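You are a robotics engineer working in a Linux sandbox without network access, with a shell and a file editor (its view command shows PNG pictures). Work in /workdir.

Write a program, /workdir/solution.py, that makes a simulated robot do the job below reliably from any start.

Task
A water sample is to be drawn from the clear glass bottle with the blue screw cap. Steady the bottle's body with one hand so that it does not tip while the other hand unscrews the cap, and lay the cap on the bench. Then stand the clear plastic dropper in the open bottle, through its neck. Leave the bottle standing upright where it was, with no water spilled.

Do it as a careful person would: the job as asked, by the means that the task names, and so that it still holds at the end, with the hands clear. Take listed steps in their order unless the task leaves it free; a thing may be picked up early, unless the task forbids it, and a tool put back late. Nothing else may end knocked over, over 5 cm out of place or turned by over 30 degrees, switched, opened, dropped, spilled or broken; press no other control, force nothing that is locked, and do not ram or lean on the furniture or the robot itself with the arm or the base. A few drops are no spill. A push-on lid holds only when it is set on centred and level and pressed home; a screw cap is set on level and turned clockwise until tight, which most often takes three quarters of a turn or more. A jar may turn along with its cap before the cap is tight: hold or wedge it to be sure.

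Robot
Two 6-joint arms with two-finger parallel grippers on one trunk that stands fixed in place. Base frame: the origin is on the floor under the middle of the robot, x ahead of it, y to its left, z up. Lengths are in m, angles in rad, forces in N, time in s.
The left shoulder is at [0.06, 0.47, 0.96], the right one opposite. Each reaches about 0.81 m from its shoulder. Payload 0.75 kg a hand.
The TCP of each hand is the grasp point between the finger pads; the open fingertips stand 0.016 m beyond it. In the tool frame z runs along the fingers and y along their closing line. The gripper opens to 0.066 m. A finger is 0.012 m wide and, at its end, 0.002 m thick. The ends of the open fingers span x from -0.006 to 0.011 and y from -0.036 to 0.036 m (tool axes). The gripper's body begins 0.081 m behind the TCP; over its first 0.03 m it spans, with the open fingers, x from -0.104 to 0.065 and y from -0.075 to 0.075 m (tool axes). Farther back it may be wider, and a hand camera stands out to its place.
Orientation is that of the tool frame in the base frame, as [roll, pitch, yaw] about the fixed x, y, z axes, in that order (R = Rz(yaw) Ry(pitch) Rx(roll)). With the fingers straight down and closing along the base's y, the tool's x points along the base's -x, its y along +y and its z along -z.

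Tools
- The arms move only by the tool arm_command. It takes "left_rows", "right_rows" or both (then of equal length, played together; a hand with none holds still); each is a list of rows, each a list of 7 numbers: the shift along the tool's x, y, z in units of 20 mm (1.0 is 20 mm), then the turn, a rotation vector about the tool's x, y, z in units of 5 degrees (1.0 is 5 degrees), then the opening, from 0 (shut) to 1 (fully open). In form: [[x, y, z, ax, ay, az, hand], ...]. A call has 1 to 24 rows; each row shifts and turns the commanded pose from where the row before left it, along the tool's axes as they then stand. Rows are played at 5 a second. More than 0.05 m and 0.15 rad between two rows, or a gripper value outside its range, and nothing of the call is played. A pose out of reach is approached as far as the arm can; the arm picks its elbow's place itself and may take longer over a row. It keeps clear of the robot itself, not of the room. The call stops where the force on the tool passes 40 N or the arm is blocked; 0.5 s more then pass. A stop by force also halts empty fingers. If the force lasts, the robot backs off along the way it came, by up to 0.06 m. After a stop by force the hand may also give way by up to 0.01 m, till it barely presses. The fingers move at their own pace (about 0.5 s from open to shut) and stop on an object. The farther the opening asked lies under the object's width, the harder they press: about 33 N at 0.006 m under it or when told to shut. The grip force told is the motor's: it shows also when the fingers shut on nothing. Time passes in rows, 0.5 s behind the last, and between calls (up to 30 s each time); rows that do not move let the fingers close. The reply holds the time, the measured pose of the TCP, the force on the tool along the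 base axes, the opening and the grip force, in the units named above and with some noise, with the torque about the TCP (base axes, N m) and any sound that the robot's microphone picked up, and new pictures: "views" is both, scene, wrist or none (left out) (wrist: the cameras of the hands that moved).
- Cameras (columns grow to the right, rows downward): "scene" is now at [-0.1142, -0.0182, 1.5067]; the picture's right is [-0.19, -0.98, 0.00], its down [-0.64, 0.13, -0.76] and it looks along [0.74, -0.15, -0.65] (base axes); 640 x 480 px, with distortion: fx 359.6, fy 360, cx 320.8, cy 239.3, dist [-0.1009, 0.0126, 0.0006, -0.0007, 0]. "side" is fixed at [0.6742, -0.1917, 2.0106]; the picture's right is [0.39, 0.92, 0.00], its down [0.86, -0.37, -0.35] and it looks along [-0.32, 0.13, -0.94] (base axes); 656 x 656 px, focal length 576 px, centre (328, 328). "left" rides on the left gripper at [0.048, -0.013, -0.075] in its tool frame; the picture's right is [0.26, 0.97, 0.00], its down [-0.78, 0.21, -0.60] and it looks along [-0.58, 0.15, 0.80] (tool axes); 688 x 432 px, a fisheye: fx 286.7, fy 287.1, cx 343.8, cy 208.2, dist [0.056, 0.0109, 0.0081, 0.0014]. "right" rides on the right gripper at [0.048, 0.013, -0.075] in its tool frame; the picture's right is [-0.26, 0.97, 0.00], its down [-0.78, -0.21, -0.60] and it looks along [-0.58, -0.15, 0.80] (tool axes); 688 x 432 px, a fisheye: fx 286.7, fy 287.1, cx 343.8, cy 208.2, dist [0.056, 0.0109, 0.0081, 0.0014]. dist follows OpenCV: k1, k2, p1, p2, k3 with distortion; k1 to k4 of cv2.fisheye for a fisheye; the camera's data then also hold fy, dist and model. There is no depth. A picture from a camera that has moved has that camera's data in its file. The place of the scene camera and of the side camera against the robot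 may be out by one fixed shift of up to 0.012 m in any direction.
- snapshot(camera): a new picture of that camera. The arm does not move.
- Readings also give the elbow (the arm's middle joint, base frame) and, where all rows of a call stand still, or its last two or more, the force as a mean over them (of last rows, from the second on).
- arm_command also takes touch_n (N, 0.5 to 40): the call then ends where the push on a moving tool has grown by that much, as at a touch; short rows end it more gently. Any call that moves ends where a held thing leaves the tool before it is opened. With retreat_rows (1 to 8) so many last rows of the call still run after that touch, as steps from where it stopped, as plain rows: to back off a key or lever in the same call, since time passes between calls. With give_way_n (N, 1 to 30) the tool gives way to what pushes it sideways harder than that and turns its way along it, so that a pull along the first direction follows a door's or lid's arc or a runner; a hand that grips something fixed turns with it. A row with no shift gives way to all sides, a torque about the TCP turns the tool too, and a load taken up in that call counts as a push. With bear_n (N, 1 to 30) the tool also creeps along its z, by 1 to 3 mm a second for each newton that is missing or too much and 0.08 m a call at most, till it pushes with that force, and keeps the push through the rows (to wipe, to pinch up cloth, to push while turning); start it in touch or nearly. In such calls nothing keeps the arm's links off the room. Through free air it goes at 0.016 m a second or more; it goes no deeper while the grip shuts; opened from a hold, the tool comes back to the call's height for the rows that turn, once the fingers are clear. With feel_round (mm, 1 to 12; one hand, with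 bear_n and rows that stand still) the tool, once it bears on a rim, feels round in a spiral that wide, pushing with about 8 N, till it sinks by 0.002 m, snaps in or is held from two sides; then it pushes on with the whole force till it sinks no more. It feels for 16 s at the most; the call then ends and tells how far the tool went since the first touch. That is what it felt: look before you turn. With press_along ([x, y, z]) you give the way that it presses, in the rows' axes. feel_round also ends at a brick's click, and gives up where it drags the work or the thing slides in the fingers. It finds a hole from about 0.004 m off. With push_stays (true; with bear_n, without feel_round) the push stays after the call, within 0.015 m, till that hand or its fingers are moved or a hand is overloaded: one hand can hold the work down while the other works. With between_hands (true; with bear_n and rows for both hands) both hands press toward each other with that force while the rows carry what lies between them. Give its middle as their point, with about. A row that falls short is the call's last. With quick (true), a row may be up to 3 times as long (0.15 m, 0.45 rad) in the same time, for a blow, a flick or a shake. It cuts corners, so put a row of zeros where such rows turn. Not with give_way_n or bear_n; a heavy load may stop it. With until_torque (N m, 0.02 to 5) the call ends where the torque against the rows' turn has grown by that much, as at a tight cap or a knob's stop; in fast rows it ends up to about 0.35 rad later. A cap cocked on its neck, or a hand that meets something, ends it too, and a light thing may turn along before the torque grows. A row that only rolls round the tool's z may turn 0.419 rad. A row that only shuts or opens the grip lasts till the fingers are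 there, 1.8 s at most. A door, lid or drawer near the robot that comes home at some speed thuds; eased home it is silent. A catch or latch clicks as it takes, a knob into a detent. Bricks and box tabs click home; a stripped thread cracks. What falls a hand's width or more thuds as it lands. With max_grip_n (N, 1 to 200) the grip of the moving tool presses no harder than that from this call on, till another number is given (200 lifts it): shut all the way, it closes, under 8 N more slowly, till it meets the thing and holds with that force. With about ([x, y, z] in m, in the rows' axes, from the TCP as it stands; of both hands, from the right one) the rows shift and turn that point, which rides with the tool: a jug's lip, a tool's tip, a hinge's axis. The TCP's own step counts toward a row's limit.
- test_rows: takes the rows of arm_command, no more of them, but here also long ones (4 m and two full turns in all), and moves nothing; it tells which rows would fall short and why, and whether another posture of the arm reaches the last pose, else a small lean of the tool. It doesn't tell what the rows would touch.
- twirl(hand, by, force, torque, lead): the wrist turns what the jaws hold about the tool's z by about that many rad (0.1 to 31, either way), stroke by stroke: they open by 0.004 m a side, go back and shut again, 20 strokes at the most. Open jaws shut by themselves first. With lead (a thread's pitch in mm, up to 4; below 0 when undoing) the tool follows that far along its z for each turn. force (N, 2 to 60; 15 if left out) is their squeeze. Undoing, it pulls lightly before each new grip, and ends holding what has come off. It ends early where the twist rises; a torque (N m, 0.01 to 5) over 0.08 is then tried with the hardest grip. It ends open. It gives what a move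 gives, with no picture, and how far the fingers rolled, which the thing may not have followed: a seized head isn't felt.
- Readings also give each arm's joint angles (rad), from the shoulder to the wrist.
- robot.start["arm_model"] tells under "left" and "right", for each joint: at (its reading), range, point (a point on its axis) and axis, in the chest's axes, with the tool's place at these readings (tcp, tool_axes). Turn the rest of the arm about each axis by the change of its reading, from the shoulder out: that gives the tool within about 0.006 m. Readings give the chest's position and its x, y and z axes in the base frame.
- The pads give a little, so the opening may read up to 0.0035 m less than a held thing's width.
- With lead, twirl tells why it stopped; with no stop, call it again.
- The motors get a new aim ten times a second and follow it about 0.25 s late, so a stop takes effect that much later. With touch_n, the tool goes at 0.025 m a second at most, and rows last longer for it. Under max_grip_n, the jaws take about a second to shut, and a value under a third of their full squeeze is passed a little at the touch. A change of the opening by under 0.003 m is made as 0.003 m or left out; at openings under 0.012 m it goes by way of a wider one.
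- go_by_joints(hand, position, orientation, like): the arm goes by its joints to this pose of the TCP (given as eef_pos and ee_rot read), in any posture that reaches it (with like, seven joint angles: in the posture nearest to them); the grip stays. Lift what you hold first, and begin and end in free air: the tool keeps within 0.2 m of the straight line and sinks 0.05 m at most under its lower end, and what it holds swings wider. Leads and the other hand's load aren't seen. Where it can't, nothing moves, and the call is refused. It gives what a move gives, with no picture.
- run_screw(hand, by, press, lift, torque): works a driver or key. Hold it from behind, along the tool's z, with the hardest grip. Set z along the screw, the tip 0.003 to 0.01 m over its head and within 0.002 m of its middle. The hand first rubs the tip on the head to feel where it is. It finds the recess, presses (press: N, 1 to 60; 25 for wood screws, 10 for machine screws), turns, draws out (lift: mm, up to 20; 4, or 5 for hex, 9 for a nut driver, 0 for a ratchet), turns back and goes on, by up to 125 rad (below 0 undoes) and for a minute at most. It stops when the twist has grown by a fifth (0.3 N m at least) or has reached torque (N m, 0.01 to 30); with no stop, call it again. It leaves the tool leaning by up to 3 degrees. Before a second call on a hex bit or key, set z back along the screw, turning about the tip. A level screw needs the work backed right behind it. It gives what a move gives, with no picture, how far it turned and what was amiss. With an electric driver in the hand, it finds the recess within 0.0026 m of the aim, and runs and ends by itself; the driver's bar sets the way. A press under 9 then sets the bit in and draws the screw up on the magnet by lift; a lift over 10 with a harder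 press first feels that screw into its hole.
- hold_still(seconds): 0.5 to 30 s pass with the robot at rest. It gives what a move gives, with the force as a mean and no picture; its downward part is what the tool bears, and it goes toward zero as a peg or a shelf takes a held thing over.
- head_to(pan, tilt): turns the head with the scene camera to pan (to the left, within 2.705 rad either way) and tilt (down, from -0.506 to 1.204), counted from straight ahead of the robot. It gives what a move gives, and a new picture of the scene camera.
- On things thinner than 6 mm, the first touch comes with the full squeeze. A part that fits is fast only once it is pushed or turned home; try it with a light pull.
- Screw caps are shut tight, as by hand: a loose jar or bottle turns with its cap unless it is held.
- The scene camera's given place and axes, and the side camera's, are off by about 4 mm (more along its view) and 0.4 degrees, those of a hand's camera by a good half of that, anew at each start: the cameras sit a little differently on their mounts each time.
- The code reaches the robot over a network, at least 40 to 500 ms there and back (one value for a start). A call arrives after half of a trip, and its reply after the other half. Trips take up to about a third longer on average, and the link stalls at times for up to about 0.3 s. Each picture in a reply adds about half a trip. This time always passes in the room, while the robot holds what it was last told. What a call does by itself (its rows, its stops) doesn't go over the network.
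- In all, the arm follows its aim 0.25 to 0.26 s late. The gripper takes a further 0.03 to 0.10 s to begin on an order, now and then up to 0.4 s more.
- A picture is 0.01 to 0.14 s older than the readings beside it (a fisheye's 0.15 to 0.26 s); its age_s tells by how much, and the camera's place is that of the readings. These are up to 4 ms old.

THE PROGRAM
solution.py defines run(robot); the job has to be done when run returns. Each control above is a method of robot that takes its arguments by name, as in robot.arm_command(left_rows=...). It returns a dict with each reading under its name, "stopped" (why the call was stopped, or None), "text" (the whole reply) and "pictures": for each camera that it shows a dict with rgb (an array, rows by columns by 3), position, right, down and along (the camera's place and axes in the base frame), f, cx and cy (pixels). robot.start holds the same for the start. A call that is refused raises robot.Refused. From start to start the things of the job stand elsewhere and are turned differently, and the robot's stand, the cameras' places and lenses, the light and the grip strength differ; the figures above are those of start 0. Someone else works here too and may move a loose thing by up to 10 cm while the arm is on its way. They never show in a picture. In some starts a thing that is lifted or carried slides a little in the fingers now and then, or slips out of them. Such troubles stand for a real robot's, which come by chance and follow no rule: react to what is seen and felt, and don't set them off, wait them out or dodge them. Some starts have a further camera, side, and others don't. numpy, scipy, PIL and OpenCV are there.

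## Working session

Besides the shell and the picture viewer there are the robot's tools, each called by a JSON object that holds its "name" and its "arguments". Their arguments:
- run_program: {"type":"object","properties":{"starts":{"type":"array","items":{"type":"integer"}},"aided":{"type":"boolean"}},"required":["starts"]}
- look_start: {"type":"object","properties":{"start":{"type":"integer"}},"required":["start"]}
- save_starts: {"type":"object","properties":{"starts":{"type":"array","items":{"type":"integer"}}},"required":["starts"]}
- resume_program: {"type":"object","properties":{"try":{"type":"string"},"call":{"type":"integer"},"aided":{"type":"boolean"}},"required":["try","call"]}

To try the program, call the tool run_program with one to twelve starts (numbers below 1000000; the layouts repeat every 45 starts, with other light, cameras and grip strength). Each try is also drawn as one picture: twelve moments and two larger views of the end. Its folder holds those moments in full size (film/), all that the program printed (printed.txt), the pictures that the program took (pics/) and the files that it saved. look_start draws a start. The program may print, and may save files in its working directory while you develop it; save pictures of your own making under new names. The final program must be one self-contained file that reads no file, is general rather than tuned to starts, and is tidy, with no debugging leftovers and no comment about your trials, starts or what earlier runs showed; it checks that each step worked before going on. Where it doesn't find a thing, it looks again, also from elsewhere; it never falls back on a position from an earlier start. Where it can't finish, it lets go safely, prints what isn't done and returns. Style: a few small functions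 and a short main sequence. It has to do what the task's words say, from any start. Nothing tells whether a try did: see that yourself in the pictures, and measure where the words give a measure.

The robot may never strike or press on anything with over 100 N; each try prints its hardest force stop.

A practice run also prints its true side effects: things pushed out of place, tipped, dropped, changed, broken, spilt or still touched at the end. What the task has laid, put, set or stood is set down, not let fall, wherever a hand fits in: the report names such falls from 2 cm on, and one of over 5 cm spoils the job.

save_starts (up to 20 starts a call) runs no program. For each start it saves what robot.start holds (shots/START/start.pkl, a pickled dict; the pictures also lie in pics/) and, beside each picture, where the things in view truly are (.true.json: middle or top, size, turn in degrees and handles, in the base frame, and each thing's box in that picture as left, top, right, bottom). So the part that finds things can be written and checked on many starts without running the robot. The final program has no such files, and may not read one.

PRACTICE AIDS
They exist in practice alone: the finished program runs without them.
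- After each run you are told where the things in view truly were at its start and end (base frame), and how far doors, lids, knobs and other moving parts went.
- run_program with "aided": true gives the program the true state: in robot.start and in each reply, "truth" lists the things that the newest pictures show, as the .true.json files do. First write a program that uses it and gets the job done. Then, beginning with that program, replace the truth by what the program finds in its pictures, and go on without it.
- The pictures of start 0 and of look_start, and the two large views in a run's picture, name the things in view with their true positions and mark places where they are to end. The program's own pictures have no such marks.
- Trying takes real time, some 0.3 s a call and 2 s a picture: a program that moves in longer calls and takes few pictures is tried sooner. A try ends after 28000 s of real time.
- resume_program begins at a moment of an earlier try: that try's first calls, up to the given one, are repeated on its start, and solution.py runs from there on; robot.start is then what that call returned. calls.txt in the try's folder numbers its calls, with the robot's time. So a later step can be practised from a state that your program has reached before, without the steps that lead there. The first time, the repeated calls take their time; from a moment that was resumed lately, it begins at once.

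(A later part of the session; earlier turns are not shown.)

```bash
cd /workdir; wc -l solution.py; python -c "import ast;ast.parse(open('solution.py').read())"; sed -n 1,420p solution.py
```

```text
1236 solution.py
"""Opens the water bottle with two hands, lays its cap on the bench and stands the dropper in it.

One hand brings the bottle to where both can reach it and steadies its body while the other unscrews the cap; then the
bottle is stood back. The head's camera finds a thing roughly, and the camera of the hand that acts finds it exactly.

Lengths are in m and angles in rad, in the base frame. A pose (p, R) is the TCP and the tool's axes. The bottle's place
is the middle of its cap, on or off. A lying dropper is a pair of its middle and the heading of its tip.
"""
from itertools import product

import cv2
import numpy as np
from scipy.ndimage import map_coordinates
from scipy.optimize import least_squares
from scipy.spatial.transform import Rotation

UP = np.array([0.0, 0.0, 1.0])

# The things. The dropper's shape is its radius along its length, from the bulb to the tip.
BENCH = 0.910
BOTTLE_RADIUS, RIM_RADIUS, MOUTH_LEVEL = 0.035, 0.017, BENCH + 0.136
WATER_RADIUS, WATER_LEVEL = 0.0325, BENCH + 0.032
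CAP_RADIUS, CAP_HEIGHT, CAP_LEVEL = 0.0235, 0.026, BENCH + 0.129
DROPPER_END, DROPPER_LEVEL = 0.0775, BENCH + 0.0065
DROPPER_SHAPE = np.array([[-77.5, 0], [-75.5, 3.5], [-72, 5.5], [-66, 6.5], [-40, 6.5], [-31, 3.8], [25, 3.7],
                          [77.5, 1.8]]) * 1e-3

# How the hands take them.
BODY_LEVEL, NECK_LEVEL, HOLD_PITCH, HOLD_DEPTH = BENCH + 0.093, BENCH + 0.124, 0.1, 0.005
BULB_GRIP, GRIP_DEPTH = -0.058, 0.0095
STROKE = 2.2

# The arm's links and the six joints that it moves by; friction and sag are in rad.
UPPER_ARM, ELBOW_KINK, FOREARM, HAND = np.hypot(0.05955, 0.3), np.arctan2(0.05955, 0.3), 0.3, 0.2
JOINT_LOW = np.array([-3.0, -1.7, 0.40, -2.97, -1.75, -2.97])
JOINT_HIGH = np.array([3.0, 1.15, 2.7, 2.97, 2.12, 2.97])
STICTION = np.array([2.5, 19.0, 7.0, 1.5, 3.5, 3.0]) * 1e-3
MOST_SAG = np.array([15, 60, 40, 15, 25, 15]) * 1e-3
PARKED = np.array([0, -0.337, 1.585, 0, 1.9, 0])

# The open hand in the tool's frame: its fingers' outline as its camera sees it, and boxes that enclose it.
FULL_OPENING = 0.066
FINGER_EDGES = np.array([[[14.9, 47, -15], [8.7, 33.4, 16], [-1.5, 33.4, 16], [-7.7, 33, -15]],
                         [[-3.5, -33, -15], [-1.5, -33.4, 16], [8.7, -33.4, 16], [14.9, -47, -15]]]) * 1e-3
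HAND_BOXES = np.array([[[-0.012, -0.036, -0.03], [0.014, 0.036, 0.016]],
                       [[-0.022, -0.07, -0.081], [0.025, 0.07, -0.03]],
                       [[-0.104, -0.03, -0.15], [0.065, 0.03, -0.075]],
                       [[-0.04, -0.075, -0.2], [0.04, 0.075, -0.081]]])


class Failure(Exception):
    """A step has not worked."""


# Geometry

def rot(axis, angle):
    c, s = np.cos(angle), np.sin(angle)
    return np.array({"x": [[1, 0, 0], [0, c, -s], [0, s, c]],
                     "y": [[c, 0, s], [0, 1, 0], [-s, 0, c]],
                     "z": [[c, -s, 0], [s, c, 0], [0, 0, 1]]}[axis], float)


def rotvec(R):
    return Rotation.from_matrix(R).as_rotvec()


def matrix(vector):
    return Rotation.from_rotvec(vector).as_matrix()


def level(azimuth):
    return np.stack([np.cos(azimuth), np.sin(azimuth), 0 * azimuth], -1)


def aim(azimuth, pitch, roll=0.0):
    """The tool's axes with the fingers pointing that way, pitched down from level."""
    return rot("z", azimuth) @ rot("y", pitch + np.pi / 2) @ rot("z", roll)


def at_height(point, z):
    return np.array([point[0], point[1], z])


def apart(a, b):
    """The distance as seen from above."""
    return np.linalg.norm((np.asarray(a) - b)[..., :2], axis=-1)


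def off_segment(points, a, b):
    share = ((points - a) * (b - a))[..., :2].sum(-1) / (apart(a, b) ** 2 + 1e-9)
    return apart(points, a + np.clip(share, 0, 1)[..., None] * (b - a))


def grid(centre, reach, step):
    reach = np.broadcast_to(reach, 2)
    xs, ys = (c + np.arange(-round(r / step), round(r / step) + 1) * step for c, r in zip(centre, reach))
    return np.stack(np.meshgrid(xs, ys, [centre[2]], indexing="ij"), -1)[:, :, 0]


# Seeing

def blur(image, sigma):
    return cv2.GaussianBlur(image, (0, 0), sigma)


def unclip(rgb):
    """Restores the channels that overexposure has cut off, going by the hue of the brightest sound pixels."""
    clipped = blur(rgb, 1) > 248
    sound = rgb[~clipped.any(2)]
    hue = np.median(sound[sound.sum(1) >= np.percentile(sound.sum(1), 85)], axis=0)
    return np.where(clipped, (rgb / hue).max(2, keepdims=True) * hue, rgb)


class View:
    """A picture with its camera. Colours are relative to its white; black marks the robot's own parts."""

    def __init__(self, picture):
        self.origin = np.array(picture["position"], float)
        self.axes = Rotation.from_matrix([picture[k] for k in ("right", "down", "along")]).as_matrix()
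        self.focal = np.array([picture["f"], picture.get("fy", picture["f"])])
        self.centre = np.array([picture["cx"], picture["cy"]])
        self.dist = np.array(picture.get("dist", np.zeros(5)), float)
        self.fisheye = picture.get("model") == "fisheye"
        rgb = unclip(picture["rgb"].astype(np.float32))
        self.grey = rgb.mean(2)
        white = np.median(rgb[self.grey >= np.percentile(self.grey, 65)], axis=0)
        self.colour = (rgb + 6) / (white + 6)
        smooth = blur(self.colour, 1.2)
        black = (smooth.max(2) < 0.42) & (np.ptp(smooth, axis=2) < 0.09)
        self.black = cv2.morphologyEx(black.astype(np.uint8), cv2.MORPH_OPEN, np.ones((7, 7)))

    def project(self, points):
        x, y, z = np.moveaxis((points - self.origin) @ self.axes.T, -1, 0)
        k = self.dist
        if self.fisheye:
            r = np.hypot(x, y) + 1e-12
            t = np.arctan2(r, z)
            gain = t * np.polyval([*k[3::-1], 1], t * t) / r
            flat = x * gain, y * gain
        else:
            x, y = x / np.maximum(z, 1e-3), y / np.maximum(z, 1e-3)
            r2 = x * x + y * y
            gain = np.polyval([k[4], k[1], k[0], 1], np.minimum(r2, 2))
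            flat = (x * gain + 2 * k[2] * x * y + k[3] * (r2 + 2 * x * x),
                    y * gain + 2 * k[3] * x * y + k[2] * (r2 + 2 * y * y))
        return np.stack(flat, -1) * self.focal + self.centre

    def fisheye_rays(self, pixels):
        flat = (pixels - self.centre) / self.focal
        r = t = np.linalg.norm(flat, axis=-1, keepdims=True) + 1e-12
        for _ in range(12):
            t = (t + r / np.polyval([*self.dist[3::-1], 1], t * t)) / 2
        return np.concatenate([flat / r * np.sin(t), np.cos(t)], -1) @ self.axes

    def sample(self, image, points, outside=0.0):
        uv = self.project(points).astype(np.float32)
        return cv2.remap(image, uv[..., 0], uv[..., 1], cv2.INTER_LINEAR, borderValue=outside)

    def blueness(self):
        c = blur(self.colour, 0.7)
        return (c[..., 2] - c[..., 0]) / (c[..., 2] + c[..., 0])

    def tint(self, shading=0.3):
        """High where something is both bluer and darker than the bench, as clear things are."""
        c = np.log(self.colour)
        return np.maximum(c[..., 2] - c[..., 0] - shading * np.maximum(c.mean(2), -0.4), -0.5)

    def hue_drift(self, points, use):
        """How much bluer the bench gets as it gets brighter."""
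        c = self.sample(np.log(blur(self.colour, 1)), points, -9)
        c = c[use & (c.mean(2) > -0.4) & (np.ptp(c, axis=2) < 0.3)]
        if len(c) < 100:
            return 0.0
        spread = np.cov(c.mean(1), c[:, 2] - c[:, 0])
        return float(np.clip(spread[0, 1] / (spread[0, 0] + 1e-4), 0, 0.55))

    def dark_lines(self):
        return 0.3 * cv2.morphologyEx(np.log(blur(self.grey, 0.6) + 10), cv2.MORPH_BLACKHAT, np.ones((9, 9)))

    def slopes(self, image, sigma):
        """Which way the image rises, wherever it clearly does, away from the robot's own parts."""
        slopes = np.stack(np.gradient(blur(image, sigma))[::-1], -1)
        free = 1 - cv2.dilate(self.black, np.ones((7, 7)))
        return (slopes * (free / (np.linalg.norm(slopes, axis=2) + 0.01 / sigma))[..., None]).astype(np.float32)

    def behind_bottle(self, points, bottle):
        ray = points - self.origin
        nearest = ray[..., :2] @ (bottle - self.origin)[:2] / (ray[..., :2] ** 2).sum(-1)
        share = np.clip(nearest, np.clip((CAP_LEVEL - self.origin[2]) / ray[..., 2], 0, 1), 1)
        return apart(self.origin + ray * share[..., None], bottle) < BOTTLE_RADIUS + 0.01

    def straight_edges(self):
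        """For each pixel on an edge: its ray, the normal of the plane through it and the edge, and its weight."""
        log = blur(np.log(self.grey + 10), 1.0)
        gx, gy = cv2.Scharr(log, -1, 1, 0), cv2.Scharr(log, -1, 0, 1)
        xx, xy, yy = blur(gx * gx, 4), blur(gx * gy, 4), blur(gy * gy, 4)
        coherence = np.hypot(xx - yy, 2 * xy) / (xx + yy + 1e-9)
        free = cv2.erode(1 - self.black, np.ones((23, 23)), borderValue=0) > 0
        use = free & (coherence > 0.6) & (gx * gx + gy * gy > xx + yy)
        pixels, across = np.argwhere(use)[:, ::-1], np.arctan2(2 * xy, xx - yy)[use] / 2
        rays = self.fisheye_rays(pixels)
        normals = np.cross(rays, self.fisheye_rays(pixels + level(across + np.pi / 2)[:, :2]))
        return rays, normals / np.linalg.norm(normals, axis=1, keepdims=True), coherence[use] ** 2

    def misalignment(self, turn):
        """The rotation near turn that makes the straight edges in the picture run along the room's axes."""
        rays, normals, trust = self.straight_edges()
        each = np.arange(len(rays))
        for spread in np.radians(np.r_[np.geomspace(5, 0.8, 20), [0.8] * 5]):
            n, lever = normals @ turn.T, np.sqrt(1.00001 - (rays @ turn.T) ** 2)
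            axis = np.abs(n / lever).argmin(1)
            miss, J = (n / lever)[each, axis], np.cross(n, np.eye(3)[axis]) / lever[each, axis, None]
            weighted = J.T * trust / (1 + (miss / spread) ** 2) ** 2
            turn = matrix(-np.linalg.solve(weighted @ J + 0.1 * np.eye(3), weighted @ miss)) @ turn
        return turn


class Bench:
    """Maps of the bench's top: the room round each point, and where nothing coloured stands."""

    STEP = 0.004

    def __init__(self, view, bottle):
        self.points = grid([0.48, 0, BENCH], [0.32, 0.6], self.STEP)
        colour = view.sample(blur(view.colour, 0.8), self.points)
        tile = (colour.min(2) > 0.45) & (np.ptp(colour, axis=2) < 0.16)
        tile = cv2.morphologyEx(tile.astype(np.uint8), cv2.MORPH_OPEN, np.ones((5, 5)))
        labels = cv2.connectedComponents(tile, connectivity=4)[1]
        around = (apart(self.points, bottle) < 0.15) & (labels > 0)
        tile = (labels == np.bincount(labels[around], minlength=2).argmax()).astype(np.uint8)
        top = cv2.fillConvexPoly(np.zeros_like(tile), cv2.convexHull(cv2.findNonZero(tile)), 1)
        tile |= top & view.behind_bottle(self.points, bottle)
        things = cv2.erode(top, np.ones((7, 7))) & (1 - tile)
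        self.room = self.distance(tile)
        self.bare = (self.distance(1 - top) < 0.05) & (self.distance(1 - things) > 0.012)

    def distance(self, mask):
        return cv2.distanceTransform(mask, cv2.DIST_L2, 5) * self.STEP

    def value(self, field, points):
        index = (points[..., :2] - self.points[0, 0, :2]) / self.STEP
        return map_coordinates(field, np.moveaxis(np.atleast_2d(index), -1, 0), order=1, mode="nearest")


def cap_outline(view, centre):
    """Offsets from the cap's middle to evenly spaced points of its silhouette."""
    ring = level(np.linspace(0, 2 * np.pi, 48, endpoint=False)) * CAP_RADIUS
    rims = np.vstack([ring * 0.985 + UP * CAP_HEIGHT / 2, ring - UP * CAP_HEIGHT / 2])
    uv = view.project(centre + rims)
    hull = cv2.convexHull(uv.astype(np.float32), returnPoints=False)[:, 0]
    hull = np.r_[hull, hull[0]]
    run = np.r_[0, np.cumsum(np.linalg.norm(np.diff(uv[hull], axis=0), axis=1))]
    even = np.linspace(0, run[-1], 48, endpoint=False)
    return np.stack([np.interp(even, run, rims[hull, i]) for i in range(3)], 1)


def circle(radius, z):
    return level(np.linspace(0, 2 * np.pi, 40, endpoint=False)) * radius + (z - CAP_LEVEL) * UP


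def cap_marks(view, centre):
    """A thing's marks are weighted outlines, each with an image that falls off across it."""
    return [(1.0, View.blueness, cap_outline(view, centre))]


def water_marks(view, centre):
    slope = (view.origin[2] - WATER_LEVEL) / apart(view.origin, centre)
    shown = 0.2 < slope < 2 and 15 < view.project(at_height(centre, WATER_LEVEL))[1] < len(view.grey) - 15
    return [(0.5, View.tint, circle(WATER_RADIUS, WATER_LEVEL)[::-1])] if shown else []


def capped_marks(view, centre):
    return cap_marks(view, centre) + water_marks(view, centre)


def open_marks(view, centre):
    rims = circle(RIM_RADIUS + 0.002, MOUTH_LEVEL)[::-1], circle(RIM_RADIUS - 0.002, MOUTH_LEVEL)
    return [(0.5, View.dark_lines, rim) for rim in rims] + water_marks(view, centre)


def outward(view, points, along):
    normals = (view.project(points + 0.01 * along) - view.project(points))[:, ::-1] * [1, -1]
    return normals / np.linalg.norm(normals, axis=1, keepdims=True)


def locate(view, marks, guess, reach):
    """The place within reach of the guess where the marks fit best, and how well (up to 1)."""
    scale, centre = view.focal[0] / np.linalg.norm(guess - view.origin), guess
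    for span, step, rise in ((reach, 0.004, 2), (0.006, 0.0015, 3), (0.0015, 0.0005, 3)):
        points = grid(centre, span, step).reshape(-1, 1, 3) + np.arange(-rise, rise + 1)[:, None] * step * UP
        points, score, total = points.reshape(-1, 3), 0, 0
        for weight, image, outline in marks(view, centre):
            slopes = view.slopes(image(view), max(0.8, 0.5 * step * scale))
            normals = outward(view, centre + outline, np.roll(outline, -1, 0) - np.roll(outline, 1, 0))
            fits = [(view.sample(slopes, part[:, None] + outline) * normals).sum(2).mean(1)
                    for part in np.array_split(points, len(points) // 20000 + 1)]
            score, total = score - weight * np.concatenate(fits), total + weight
        best = (score / total - 0.05 * ((points[:, 2] - guess[2]) / 0.012) ** 2).argmax()
        centre = points[best]
    return centre, score[best] / total


def fit_edges(view, image, offsets, along, centre, span):
    """Shifts an outline onto the nearest falling edges of the image; also gives the share that lies on them."""
    uv, normals = view.project(centre + offsets), outward(view, centre + offsets, along)
    probes = uv[:, None] + np.arange(-span, span, 0.25)[:, None] * normals[:, None]
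    profile = map_coordinates(image, probes.T[::-1], order=1, mode="nearest").T
    drop = profile[:, :-8] - profile[:, 8:]
    edge, clear = probes[np.arange(len(uv)), drop.argmax(1) + 4], drop.max(1) > 0.2
    if clear.mean() < 0.25:
        return centre, 0.0
    fit = least_squares(lambda c: ((view.project(c + offsets) - edge) * normals).sum(1)[clear], centre,
                        loss="cauchy", f_scale=max(0.4, 0.075 * span), x_scale=0.001)
    return fit.x, (np.abs(fit.fun) < 1.2).sum() / len(uv)


def fit_fingers(view, tcp, R, side):
    """Where the TCP seems to be, going by the outline of the open fingers, and how well that fits."""
    corners = FINGER_EDGES * [1, side, 1] @ R.T
    offsets = np.linspace(corners[:, :-1], corners[:, 1:], 14)[1:-1]
    along = np.broadcast_to(-side * np.diff(corners, axis=1), offsets.shape)
    dark = -blur(np.log(view.grey + 10), 0.6)
    for span in (24, 14, 8, 4, 4):
        tcp, share = fit_edges(view, dark, offsets.reshape(-1, 3), along.reshape(-1, 3), tcp, span)
    return tcp, share


def dropper_sides(heading, step):
    """A kernel for each side of the dropper, with that side's inward normals."""
    s = np.linspace(-DROPPER_END, DROPPER_END, 156)
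    edge = np.stack([s, np.interp(s, *DROPPER_SHAPE.T)], 1)
    inward = np.gradient(edge, axis=0)[:, ::-1] * [1, -1] / (2 * DROPPER_END)
    turn, half = rot("z", heading)[:2, :2], round(0.08 / step)
    for mirror in ([1, 1], [1, -1]):
        kernel = np.zeros((2 * half + 1, 2 * half + 1, 2), np.float32)
        cells = np.round(edge * mirror @ turn.T / step + half).astype(int)
        np.add.at(kernel, tuple(cells.T), inward * mirror @ turn.T)
        yield kernel


def spot_dropper(view, centre, reach, heading, allowed, step=0.002):
    """The best fit of a lying dropper within reach of the centre: its score (up to 1), and the dropper."""
    points, half = grid(centre, np.add(reach, 0.08), step), round(0.08 / step)
    hidden = view.sample(cv2.dilate(view.black, np.ones((5, 5))), points, 1)
    seen = (cv2.dilate(hidden, np.ones((5, 5))) == 0) & allowed(points)
    tint = view.tint(0.25 + view.hue_drift(points, seen)) if view.fisheye else view.tint()
    slope = np.stack(np.gradient(blur(view.sample(tint, points), 0.9), step * 1e3), -1)
    slope = (slope / (np.linalg.norm(slope, axis=2, keepdims=True) + 0.004) * seen[..., None]).astype(np.float32)
    fits = []
    for angle in np.radians(np.arange(0, 360, 3)) if heading is None else heading + np.radians(np.arange(-12, 13)):
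        score = np.minimum(*(cv2.matchTemplate(slope, side, cv2.TM_CCORR) for side in dropper_sides(angle, step)))
        i, j = np.unravel_index(score.argmax(), score.shape)
        fits.append((score[i, j], (points[i + half, j + half], angle)))
    return max(fits, key=lambda fit: fit[0])


def veil_score(view, points, radii):
    """How much of a clear tube shows along each row of points: it pulls what lies behind it toward a pale grey."""
    weights = np.float32([[5.6, -40, -20], [5.6, 0, 40], [5.6, 40, -20]])
    plain = blur(view.colour, 0.8)
    veiled = (0.42 * plain ** 2.2 + np.float32([0.36, 0.39, 0.385])) ** (1 / 2.2)
    plain, veiled = plain @ weights, veiled @ weights
    fingers = (blur(view.colour, 1).max(2) < 0.55) & cv2.dilate(view.black, np.ones((15, 15)))
    free = 1 - cv2.dilate(fingers, np.ones((5, 5)))
    distance = np.linalg.norm(points - view.origin, axis=2, keepdims=True)
    across = np.cross(points[:, -1:] - points[:, :1], points[:, :1] - view.origin)
    across /= np.linalg.norm(across, axis=2, keepdims=True)
    score = 0
    for side in (across, -across):
        inner = points + side * np.maximum(radii[:, None] - 0.015 * distance, 0)
        outer = points + side * (radii[:, None] + 0.008 * distance)
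        misses = (cv2.blur(view.sample(plain, inner) - view.sample(image, outer), (5, 1)) for image in (veiled, plain))
        tube, nothing = (np.exp(-0.5 * (miss ** 2).sum(2)) for miss in misses)
        score = score + (tube - nothing) * view.sample(free, outer) * view.sample(free, inner)
    return (score * np.linalg.norm(np.gradient(view.project(points), axis=1), axis=2)).sum(1)


def seats(lean):
    """The ways in which the dropper may sit in the fingers: grip points and axes in the tool's frame, and oddness."""
    pivot, yaw, aside = np.array(list(product(range(-25, 26), np.arange(-6, 6.1, 0.5), range(-2, 3)))).T
    axes = np.stack([-np.cos(lean + np.radians(pivot)), np.radians(yaw), np.sin(lean + np.radians(pivot))], 1)
    return np.outer(aside, [0, 0.001, 0]) + GRIP_DEPTH * UP, axes, np.abs(pivot - 1) + 3 * np.abs(yaw)


def held_score(view, p, R, grips, axes):
    stem = np.arange(-0.025, DROPPER_END, 0.001)
    points = p + (grips[:, None] + (stem[:, None] - BULB_GRIP - 0.005) * axes[:, None]) @ R.T
    return veil_score(view, points, np.interp(stem, *DROPPER_SHAPE.T))


def rim_veiled(view, bottle, turn):
    """Whether something pale lies before 6 mm of the mouth's black rim, that far round from its far side."""
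    arc = np.arctan2(*(bottle - view.origin)[1::-1]) + turn + np.linspace(-1.2, 1.2, 41)
    radii = RIM_RADIUS + np.linspace(-0.003, 0.003, 13)[:, None, None]
    rim = bottle + (MOUTH_LEVEL - CAP_LEVEL) * UP + radii * level(arc)
    pale = view.sample(view.colour.mean(2), rim).min(0) > 0.42
    return np.convolve(pale, np.ones(6)).max() == 6


def shows_in_mouth(view, bottle):
    """What stands in the mouth hides some of its far rim and none of its near one."""
    found, score = locate(view, open_marks, bottle, 0.012)
    return score > 0.2 and rim_veiled(view, found, 0) and not rim_veiled(view, found, np.pi)


# Moving

class Rig:
    """The robot, with its latest readings."""

    def __init__(self, robot):
        self.robot, self.state = robot, dict(robot.start)

    def call(self, tool, **arguments):
        try:
            reply = getattr(self.robot, tool)(**arguments)
        except self.robot.Refused as refusal:
            raise Failure(f"the robot refuses {tool}: {refusal}") from refusal
        self.state.update(reply)
```

{"name": "run_program", "arguments": {"starts": [110,111,112,113,114,115]}}

```text
start 110: the program ran to its end; ended at 465 s after 248 calls; force stops 0; side effects: none; picture: runs/022_start110/film.png
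truly, at the start (base frame, m): lab bottle middle [0.57, 0.13, 0.978], turned 138.0 degrees; dropper middle [0.471, -0.015, 0.917], turned 36.0 degrees; bench scale tare button middle [0.534, 0.595, 0.929], slid to -0.0 (shut 0.0, open 0.002); nail brush middle [0.58, 0.38, 0.927], turned 0.0 degrees; sampling spoon middle [0.586, 0.474, 0.914], turned 5.0 degrees; sponge middle [0.57, 0.28, 0.926]; bench scale middle [0.62, 0.65, 0.919], turned -90.0 degrees; cap middle [0.57, 0.13, 1.039], turned 138.0 degrees
truly, at the end (base frame, m): lab bottle middle [0.576, 0.128, 0.978], turned 139.0 degrees; dropper middle [0.577, 0.125, 0.993], turned 108.0 degrees; cap middle [0.47, 0.323, 0.923], turned 168.0 degrees; bench scale tare button middle [0.534, 0.595, 0.929], slid to -0.0 (shut 0.0, open 0.002); nail brush middle [0.58, 0.38, 0.927], turned 0.0 degrees; sampling spoon middle [0.586, 0.474, 0.914], turned 5.0 degrees; sponge middle [0.57, 0.28, 0.926]; bench scale middle [0.62, 0.65, 0.919], turned -90.0 degrees
truly, parts that move: bench scale tare button slides from 0 (shut) to 2 (open) mm: -0 at the start, -0 to -0 on the way, -0 at the end

start 111: the program ran to its end; ended at 624 s after 300 calls; force stops 0; side effects: none; picture: runs/022_start111/film.png
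truly, at the start (base frame, m): lab bottle middle [0.582, -0.127, 0.978], turned 38.0 degrees; dropper middle [0.421, -0.106, 0.917], turned -89.0 degrees; soil core middle [0.562, 0.542, 0.939], turned -91.0 degrees; bench scale tare button middle [0.534, 0.295, 0.929], slid to -0.0 (shut 0.0, open 0.002); soil core middle [0.562, 0.62, 0.939], turned -98.0 degrees; soil core middle [0.638, 0.542, 0.939], turned -70.0 degrees; soil core middle [0.562, 0.698, 0.939], turned -105.0 degrees; core tray middle [0.6, 0.62, 0.918], turned -90.0 degrees; bench scale middle [0.62, 0.35, 0.919], turned -90.0 degrees; soil core middle [0.638, 0.62, 0.939], turned -77.0 degrees
truly, at the end (base frame, m): lab bottle middle [0.589, -0.118, 0.978], turned 44.0 degrees; dropper middle [0.425, -0.094, 0.916], turned -95.0 degrees; cap middle [0.492, -0.323, 0.923], turned -179.0 degrees; soil core middle [0.562, 0.542, 0.939], turned -91.0 degrees; soil core middle [0.562, 0.62, 0.939], turned -98.0 degrees; bench scale tare button middle [0.545, 0.274, 0.929], slid to -0.0 (shut 0.0, open 0.002); soil core middle [0.562, 0.698, 0.939], turned -105.0 degrees; soil core middle [0.638, 0.542, 0.939], turned -70.0 degrees; core tray middle [0.6, 0.62, 0.918], turned -90.0 degrees; bench scale middle [0.625, 0.337, 0.919], turned -84.0 degrees; soil core middle [0.638, 0.62, 0.939], turned -77.0 degrees
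truly, parts that move: bench scale tare button slides from 0 (shut) to 2 (open) mm: -0 at the start, -0 to -0 on the way, -0 at the end
Trouble: the dropper is not in the hand.
Trouble: the dropper is not in the hand.
Trouble: the dropper is not in the hand.
Trouble: the dropper is not where it was seen.
Trouble: the dropper is not where it was seen.
Trouble: the dropper is not in the hand.
Trouble: the dropper is not where it was seen.
Trouble: the dropper is not where it was seen.
Not done: stand the dropper in the bottle

start 112: the program ran to its end; ended at 369 s after 204 calls; force stops 0; side effects: none; picture: runs/022_start112/film.png
truly, at the start (base frame, m): lab bottle middle [0.56, 0.094, 0.978], turned -41.0 degrees; dropper middle [0.351, 0.085, 0.917], turned 22.0 degrees; bench scale tare button middle [0.534, 0.595, 0.929], slid to -0.0 (shut 0.0, open 0.002); nail brush middle [0.58, 0.38, 0.927], turned 0.0 degrees; sampling spoon middle [0.586, 0.474, 0.914], turned 5.0 degrees; sponge middle [0.57, 0.28, 0.926]; bench scale middle [0.62, 0.65, 0.919], turned -90.0 degrees
truly, at the end (base frame, m): lab bottle middle [0.56, 0.092, 0.978], turned -44.0 degrees; dropper middle [0.557, 0.097, 0.992], turned 123.0 degrees; bench scale tare button middle [0.534, 0.595, 0.929], slid to -0.0 (shut 0.0, open 0.002); nail brush middle [0.58, 0.38, 0.927], turned 0.0 degrees; sampling spoon middle [0.586, 0.474, 0.914], turned 5.0 degrees; sponge middle [0.57, 0.28, 0.926]; bench scale middle [0.62, 0.65, 0.919], turned -90.0 degrees; cap middle [0.473, -0.132, 0.923], turned 55.0 degrees
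truly, parts that move: bench scale tare button slides from 0 (shut) to 2 (open) mm: -0 at the start, -0 to -0 on the way, -0 at the end

start 113: the program ran to its end; ended at 329 s after 183 calls; force stops 0; side effects: none; picture: runs/022_start113/film.png
truly, at the start (base frame, m): lab bottle middle [0.4, 0.017, 0.978], turned -8.0 degrees; dropper middle [0.373, -0.118, 0.917], turned 120.0 degrees; bench scale tare button middle [0.534, 0.495, 0.929], slid to -0.0 (shut 0.0, open 0.002); sampling spoon middle [0.586, 0.374, 0.914], turned 5.0 degrees; bench scale middle [0.62, 0.55, 0.919], turned -90.0 degrees; nail brush middle [0.58, 0.28, 0.927], turned 0.0 degrees; soil core middle [0.562, 0.742, 0.939], turned -91.0 degrees
truly, at the end (base frame, m): lab bottle middle [0.399, 0.017, 0.978], turned -8.0 degrees; dropper middle [0.4, 0.017, 0.993], turned -110.0 degrees; bench scale tare button middle [0.534, 0.495, 0.929], slid to -0.0 (shut 0.0, open 0.002); cap middle [0.43, 0.194, 0.923], turned 32.0 degrees; sampling spoon middle [0.586, 0.374, 0.914], turned 5.0 degrees; bench scale middle [0.62, 0.55, 0.919], turned -90.0 degrees; nail brush middle [0.58, 0.28, 0.927], turned 0.0 degrees; soil core middle [0.562, 0.742, 0.939], turned -91.0 degrees
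truly, parts that move: bench scale tare button slides from 0 (shut) to 2 (open) mm: -0 at the start, -0 to -0 on the way, -0 at the end

start 114: the program ran to its end; ended at 561 s after 370 calls; force stops 0; side effects: none; picture: runs/022_start114/film.png
truly, at the start (base frame, m): lab bottle middle [0.512, 0.07, 0.978], turned -51.0 degrees; dropper middle [0.302, -0.035, 0.917], turned 108.0 degrees; bench scale tare button middle [0.534, 0.495, 0.929], slid to -0.0 (shut 0.0, open 0.002); sampling spoon middle [0.586, 0.374, 0.914], turned 5.0 degrees; bench scale middle [0.62, 0.55, 0.919], turned -90.0 degrees; nail brush middle [0.58, 0.28, 0.927], turned 0.0 degrees; soil core middle [0.562, 0.742, 0.939], turned -91.0 degrees
truly, at the end (base frame, m): lab bottle middle [0.505, 0.075, 0.978], turned -56.0 degrees; dropper middle [0.505, 0.07, 0.992], turned 115.0 degrees; bench scale tare button middle [0.534, 0.495, 0.929], slid to -0.0 (shut 0.0, open 0.002); cap middle [0.451, 0.237, 0.923], turned -14.0 degrees; sampling spoon middle [0.586, 0.374, 0.914], turned 5.0 degrees; bench scale middle [0.62, 0.55, 0.919], turned -90.0 degrees; nail brush middle [0.58, 0.28, 0.927], turned 0.0 degrees
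truly, parts that move: bench scale tare button slides from 0 (shut) to 2 (open) mm: -0 at the start, -0 to -0 on the way, -0 at the end
Trouble: what the right hand held has slipped out.
Trouble: the bottle slid in the fingers.
Trouble: the bottle slid in the fingers.
Trouble: the bottle slid in the fingers.
Trouble: the bottle slid in the fingers.
Trouble: the bottle slid in the fingers.

start 115: the program ran to its end; ended at 841 s after 391 calls; force stops 0; side effects: none; picture: runs/022_start115/film.png
truly, at the start (base frame, m): lab bottle middle [0.475, -0.1, 0.978], turned 105.0 degrees; dropper middle [0.442, 0.141, 0.917], turned -167.0 degrees; bench scale tare button middle [0.534, 0.595, 0.929], slid to -0.0 (shut 0.0, open 0.002); nail brush middle [0.58, 0.38, 0.927], turned 0.0 degrees; sampling spoon middle [0.586, 0.474, 0.914], turned 5.0 degrees; sponge middle [0.57, 0.28, 0.926]; cap middle [0.475, -0.1, 1.039], turned 105.0 degrees; bench scale middle [0.62, 0.65, 0.919], turned -90.0 degrees
truly, at the end (base frame, m): lab bottle middle [0.48, -0.101, 0.978], turned 111.0 degrees; dropper middle [0.477, -0.103, 0.992], turned 31.0 degrees; nail brush middle [0.58, 0.38, 0.927], turned 0.0 degrees; sampling spoon middle [0.586, 0.474, 0.914], turned 5.0 degrees; sponge middle [0.57, 0.28, 0.926]; bench scale middle [0.62, 0.65, 0.919], turned -90.0 degrees
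truly, parts that move: bench scale tare button slides from 0 (shut) to 2 (open) mm: -0 at the start, -0 to -0 on the way, -0 at the end; top sink unit drawer slides from 0 (shut) to 475 (open) mm: 0 at the start, 0 to 0 on the way, 0 at the end
Trouble: the bottle slid in the fingers.
Trouble: the dropper is not seen in the bottle.
Trouble: the dropper is not where it was seen.
Trouble: the dropper is not where it was seen.
Trouble: the dropper is not in the hand.
Trouble: the left arm does not reach that far.
Trouble: the left arm does not reach that far.
Trouble: the dropper is not where it was seen.
Trouble: the dropper is not where it was seen.
Not done: stand the dropper in the bottle
```

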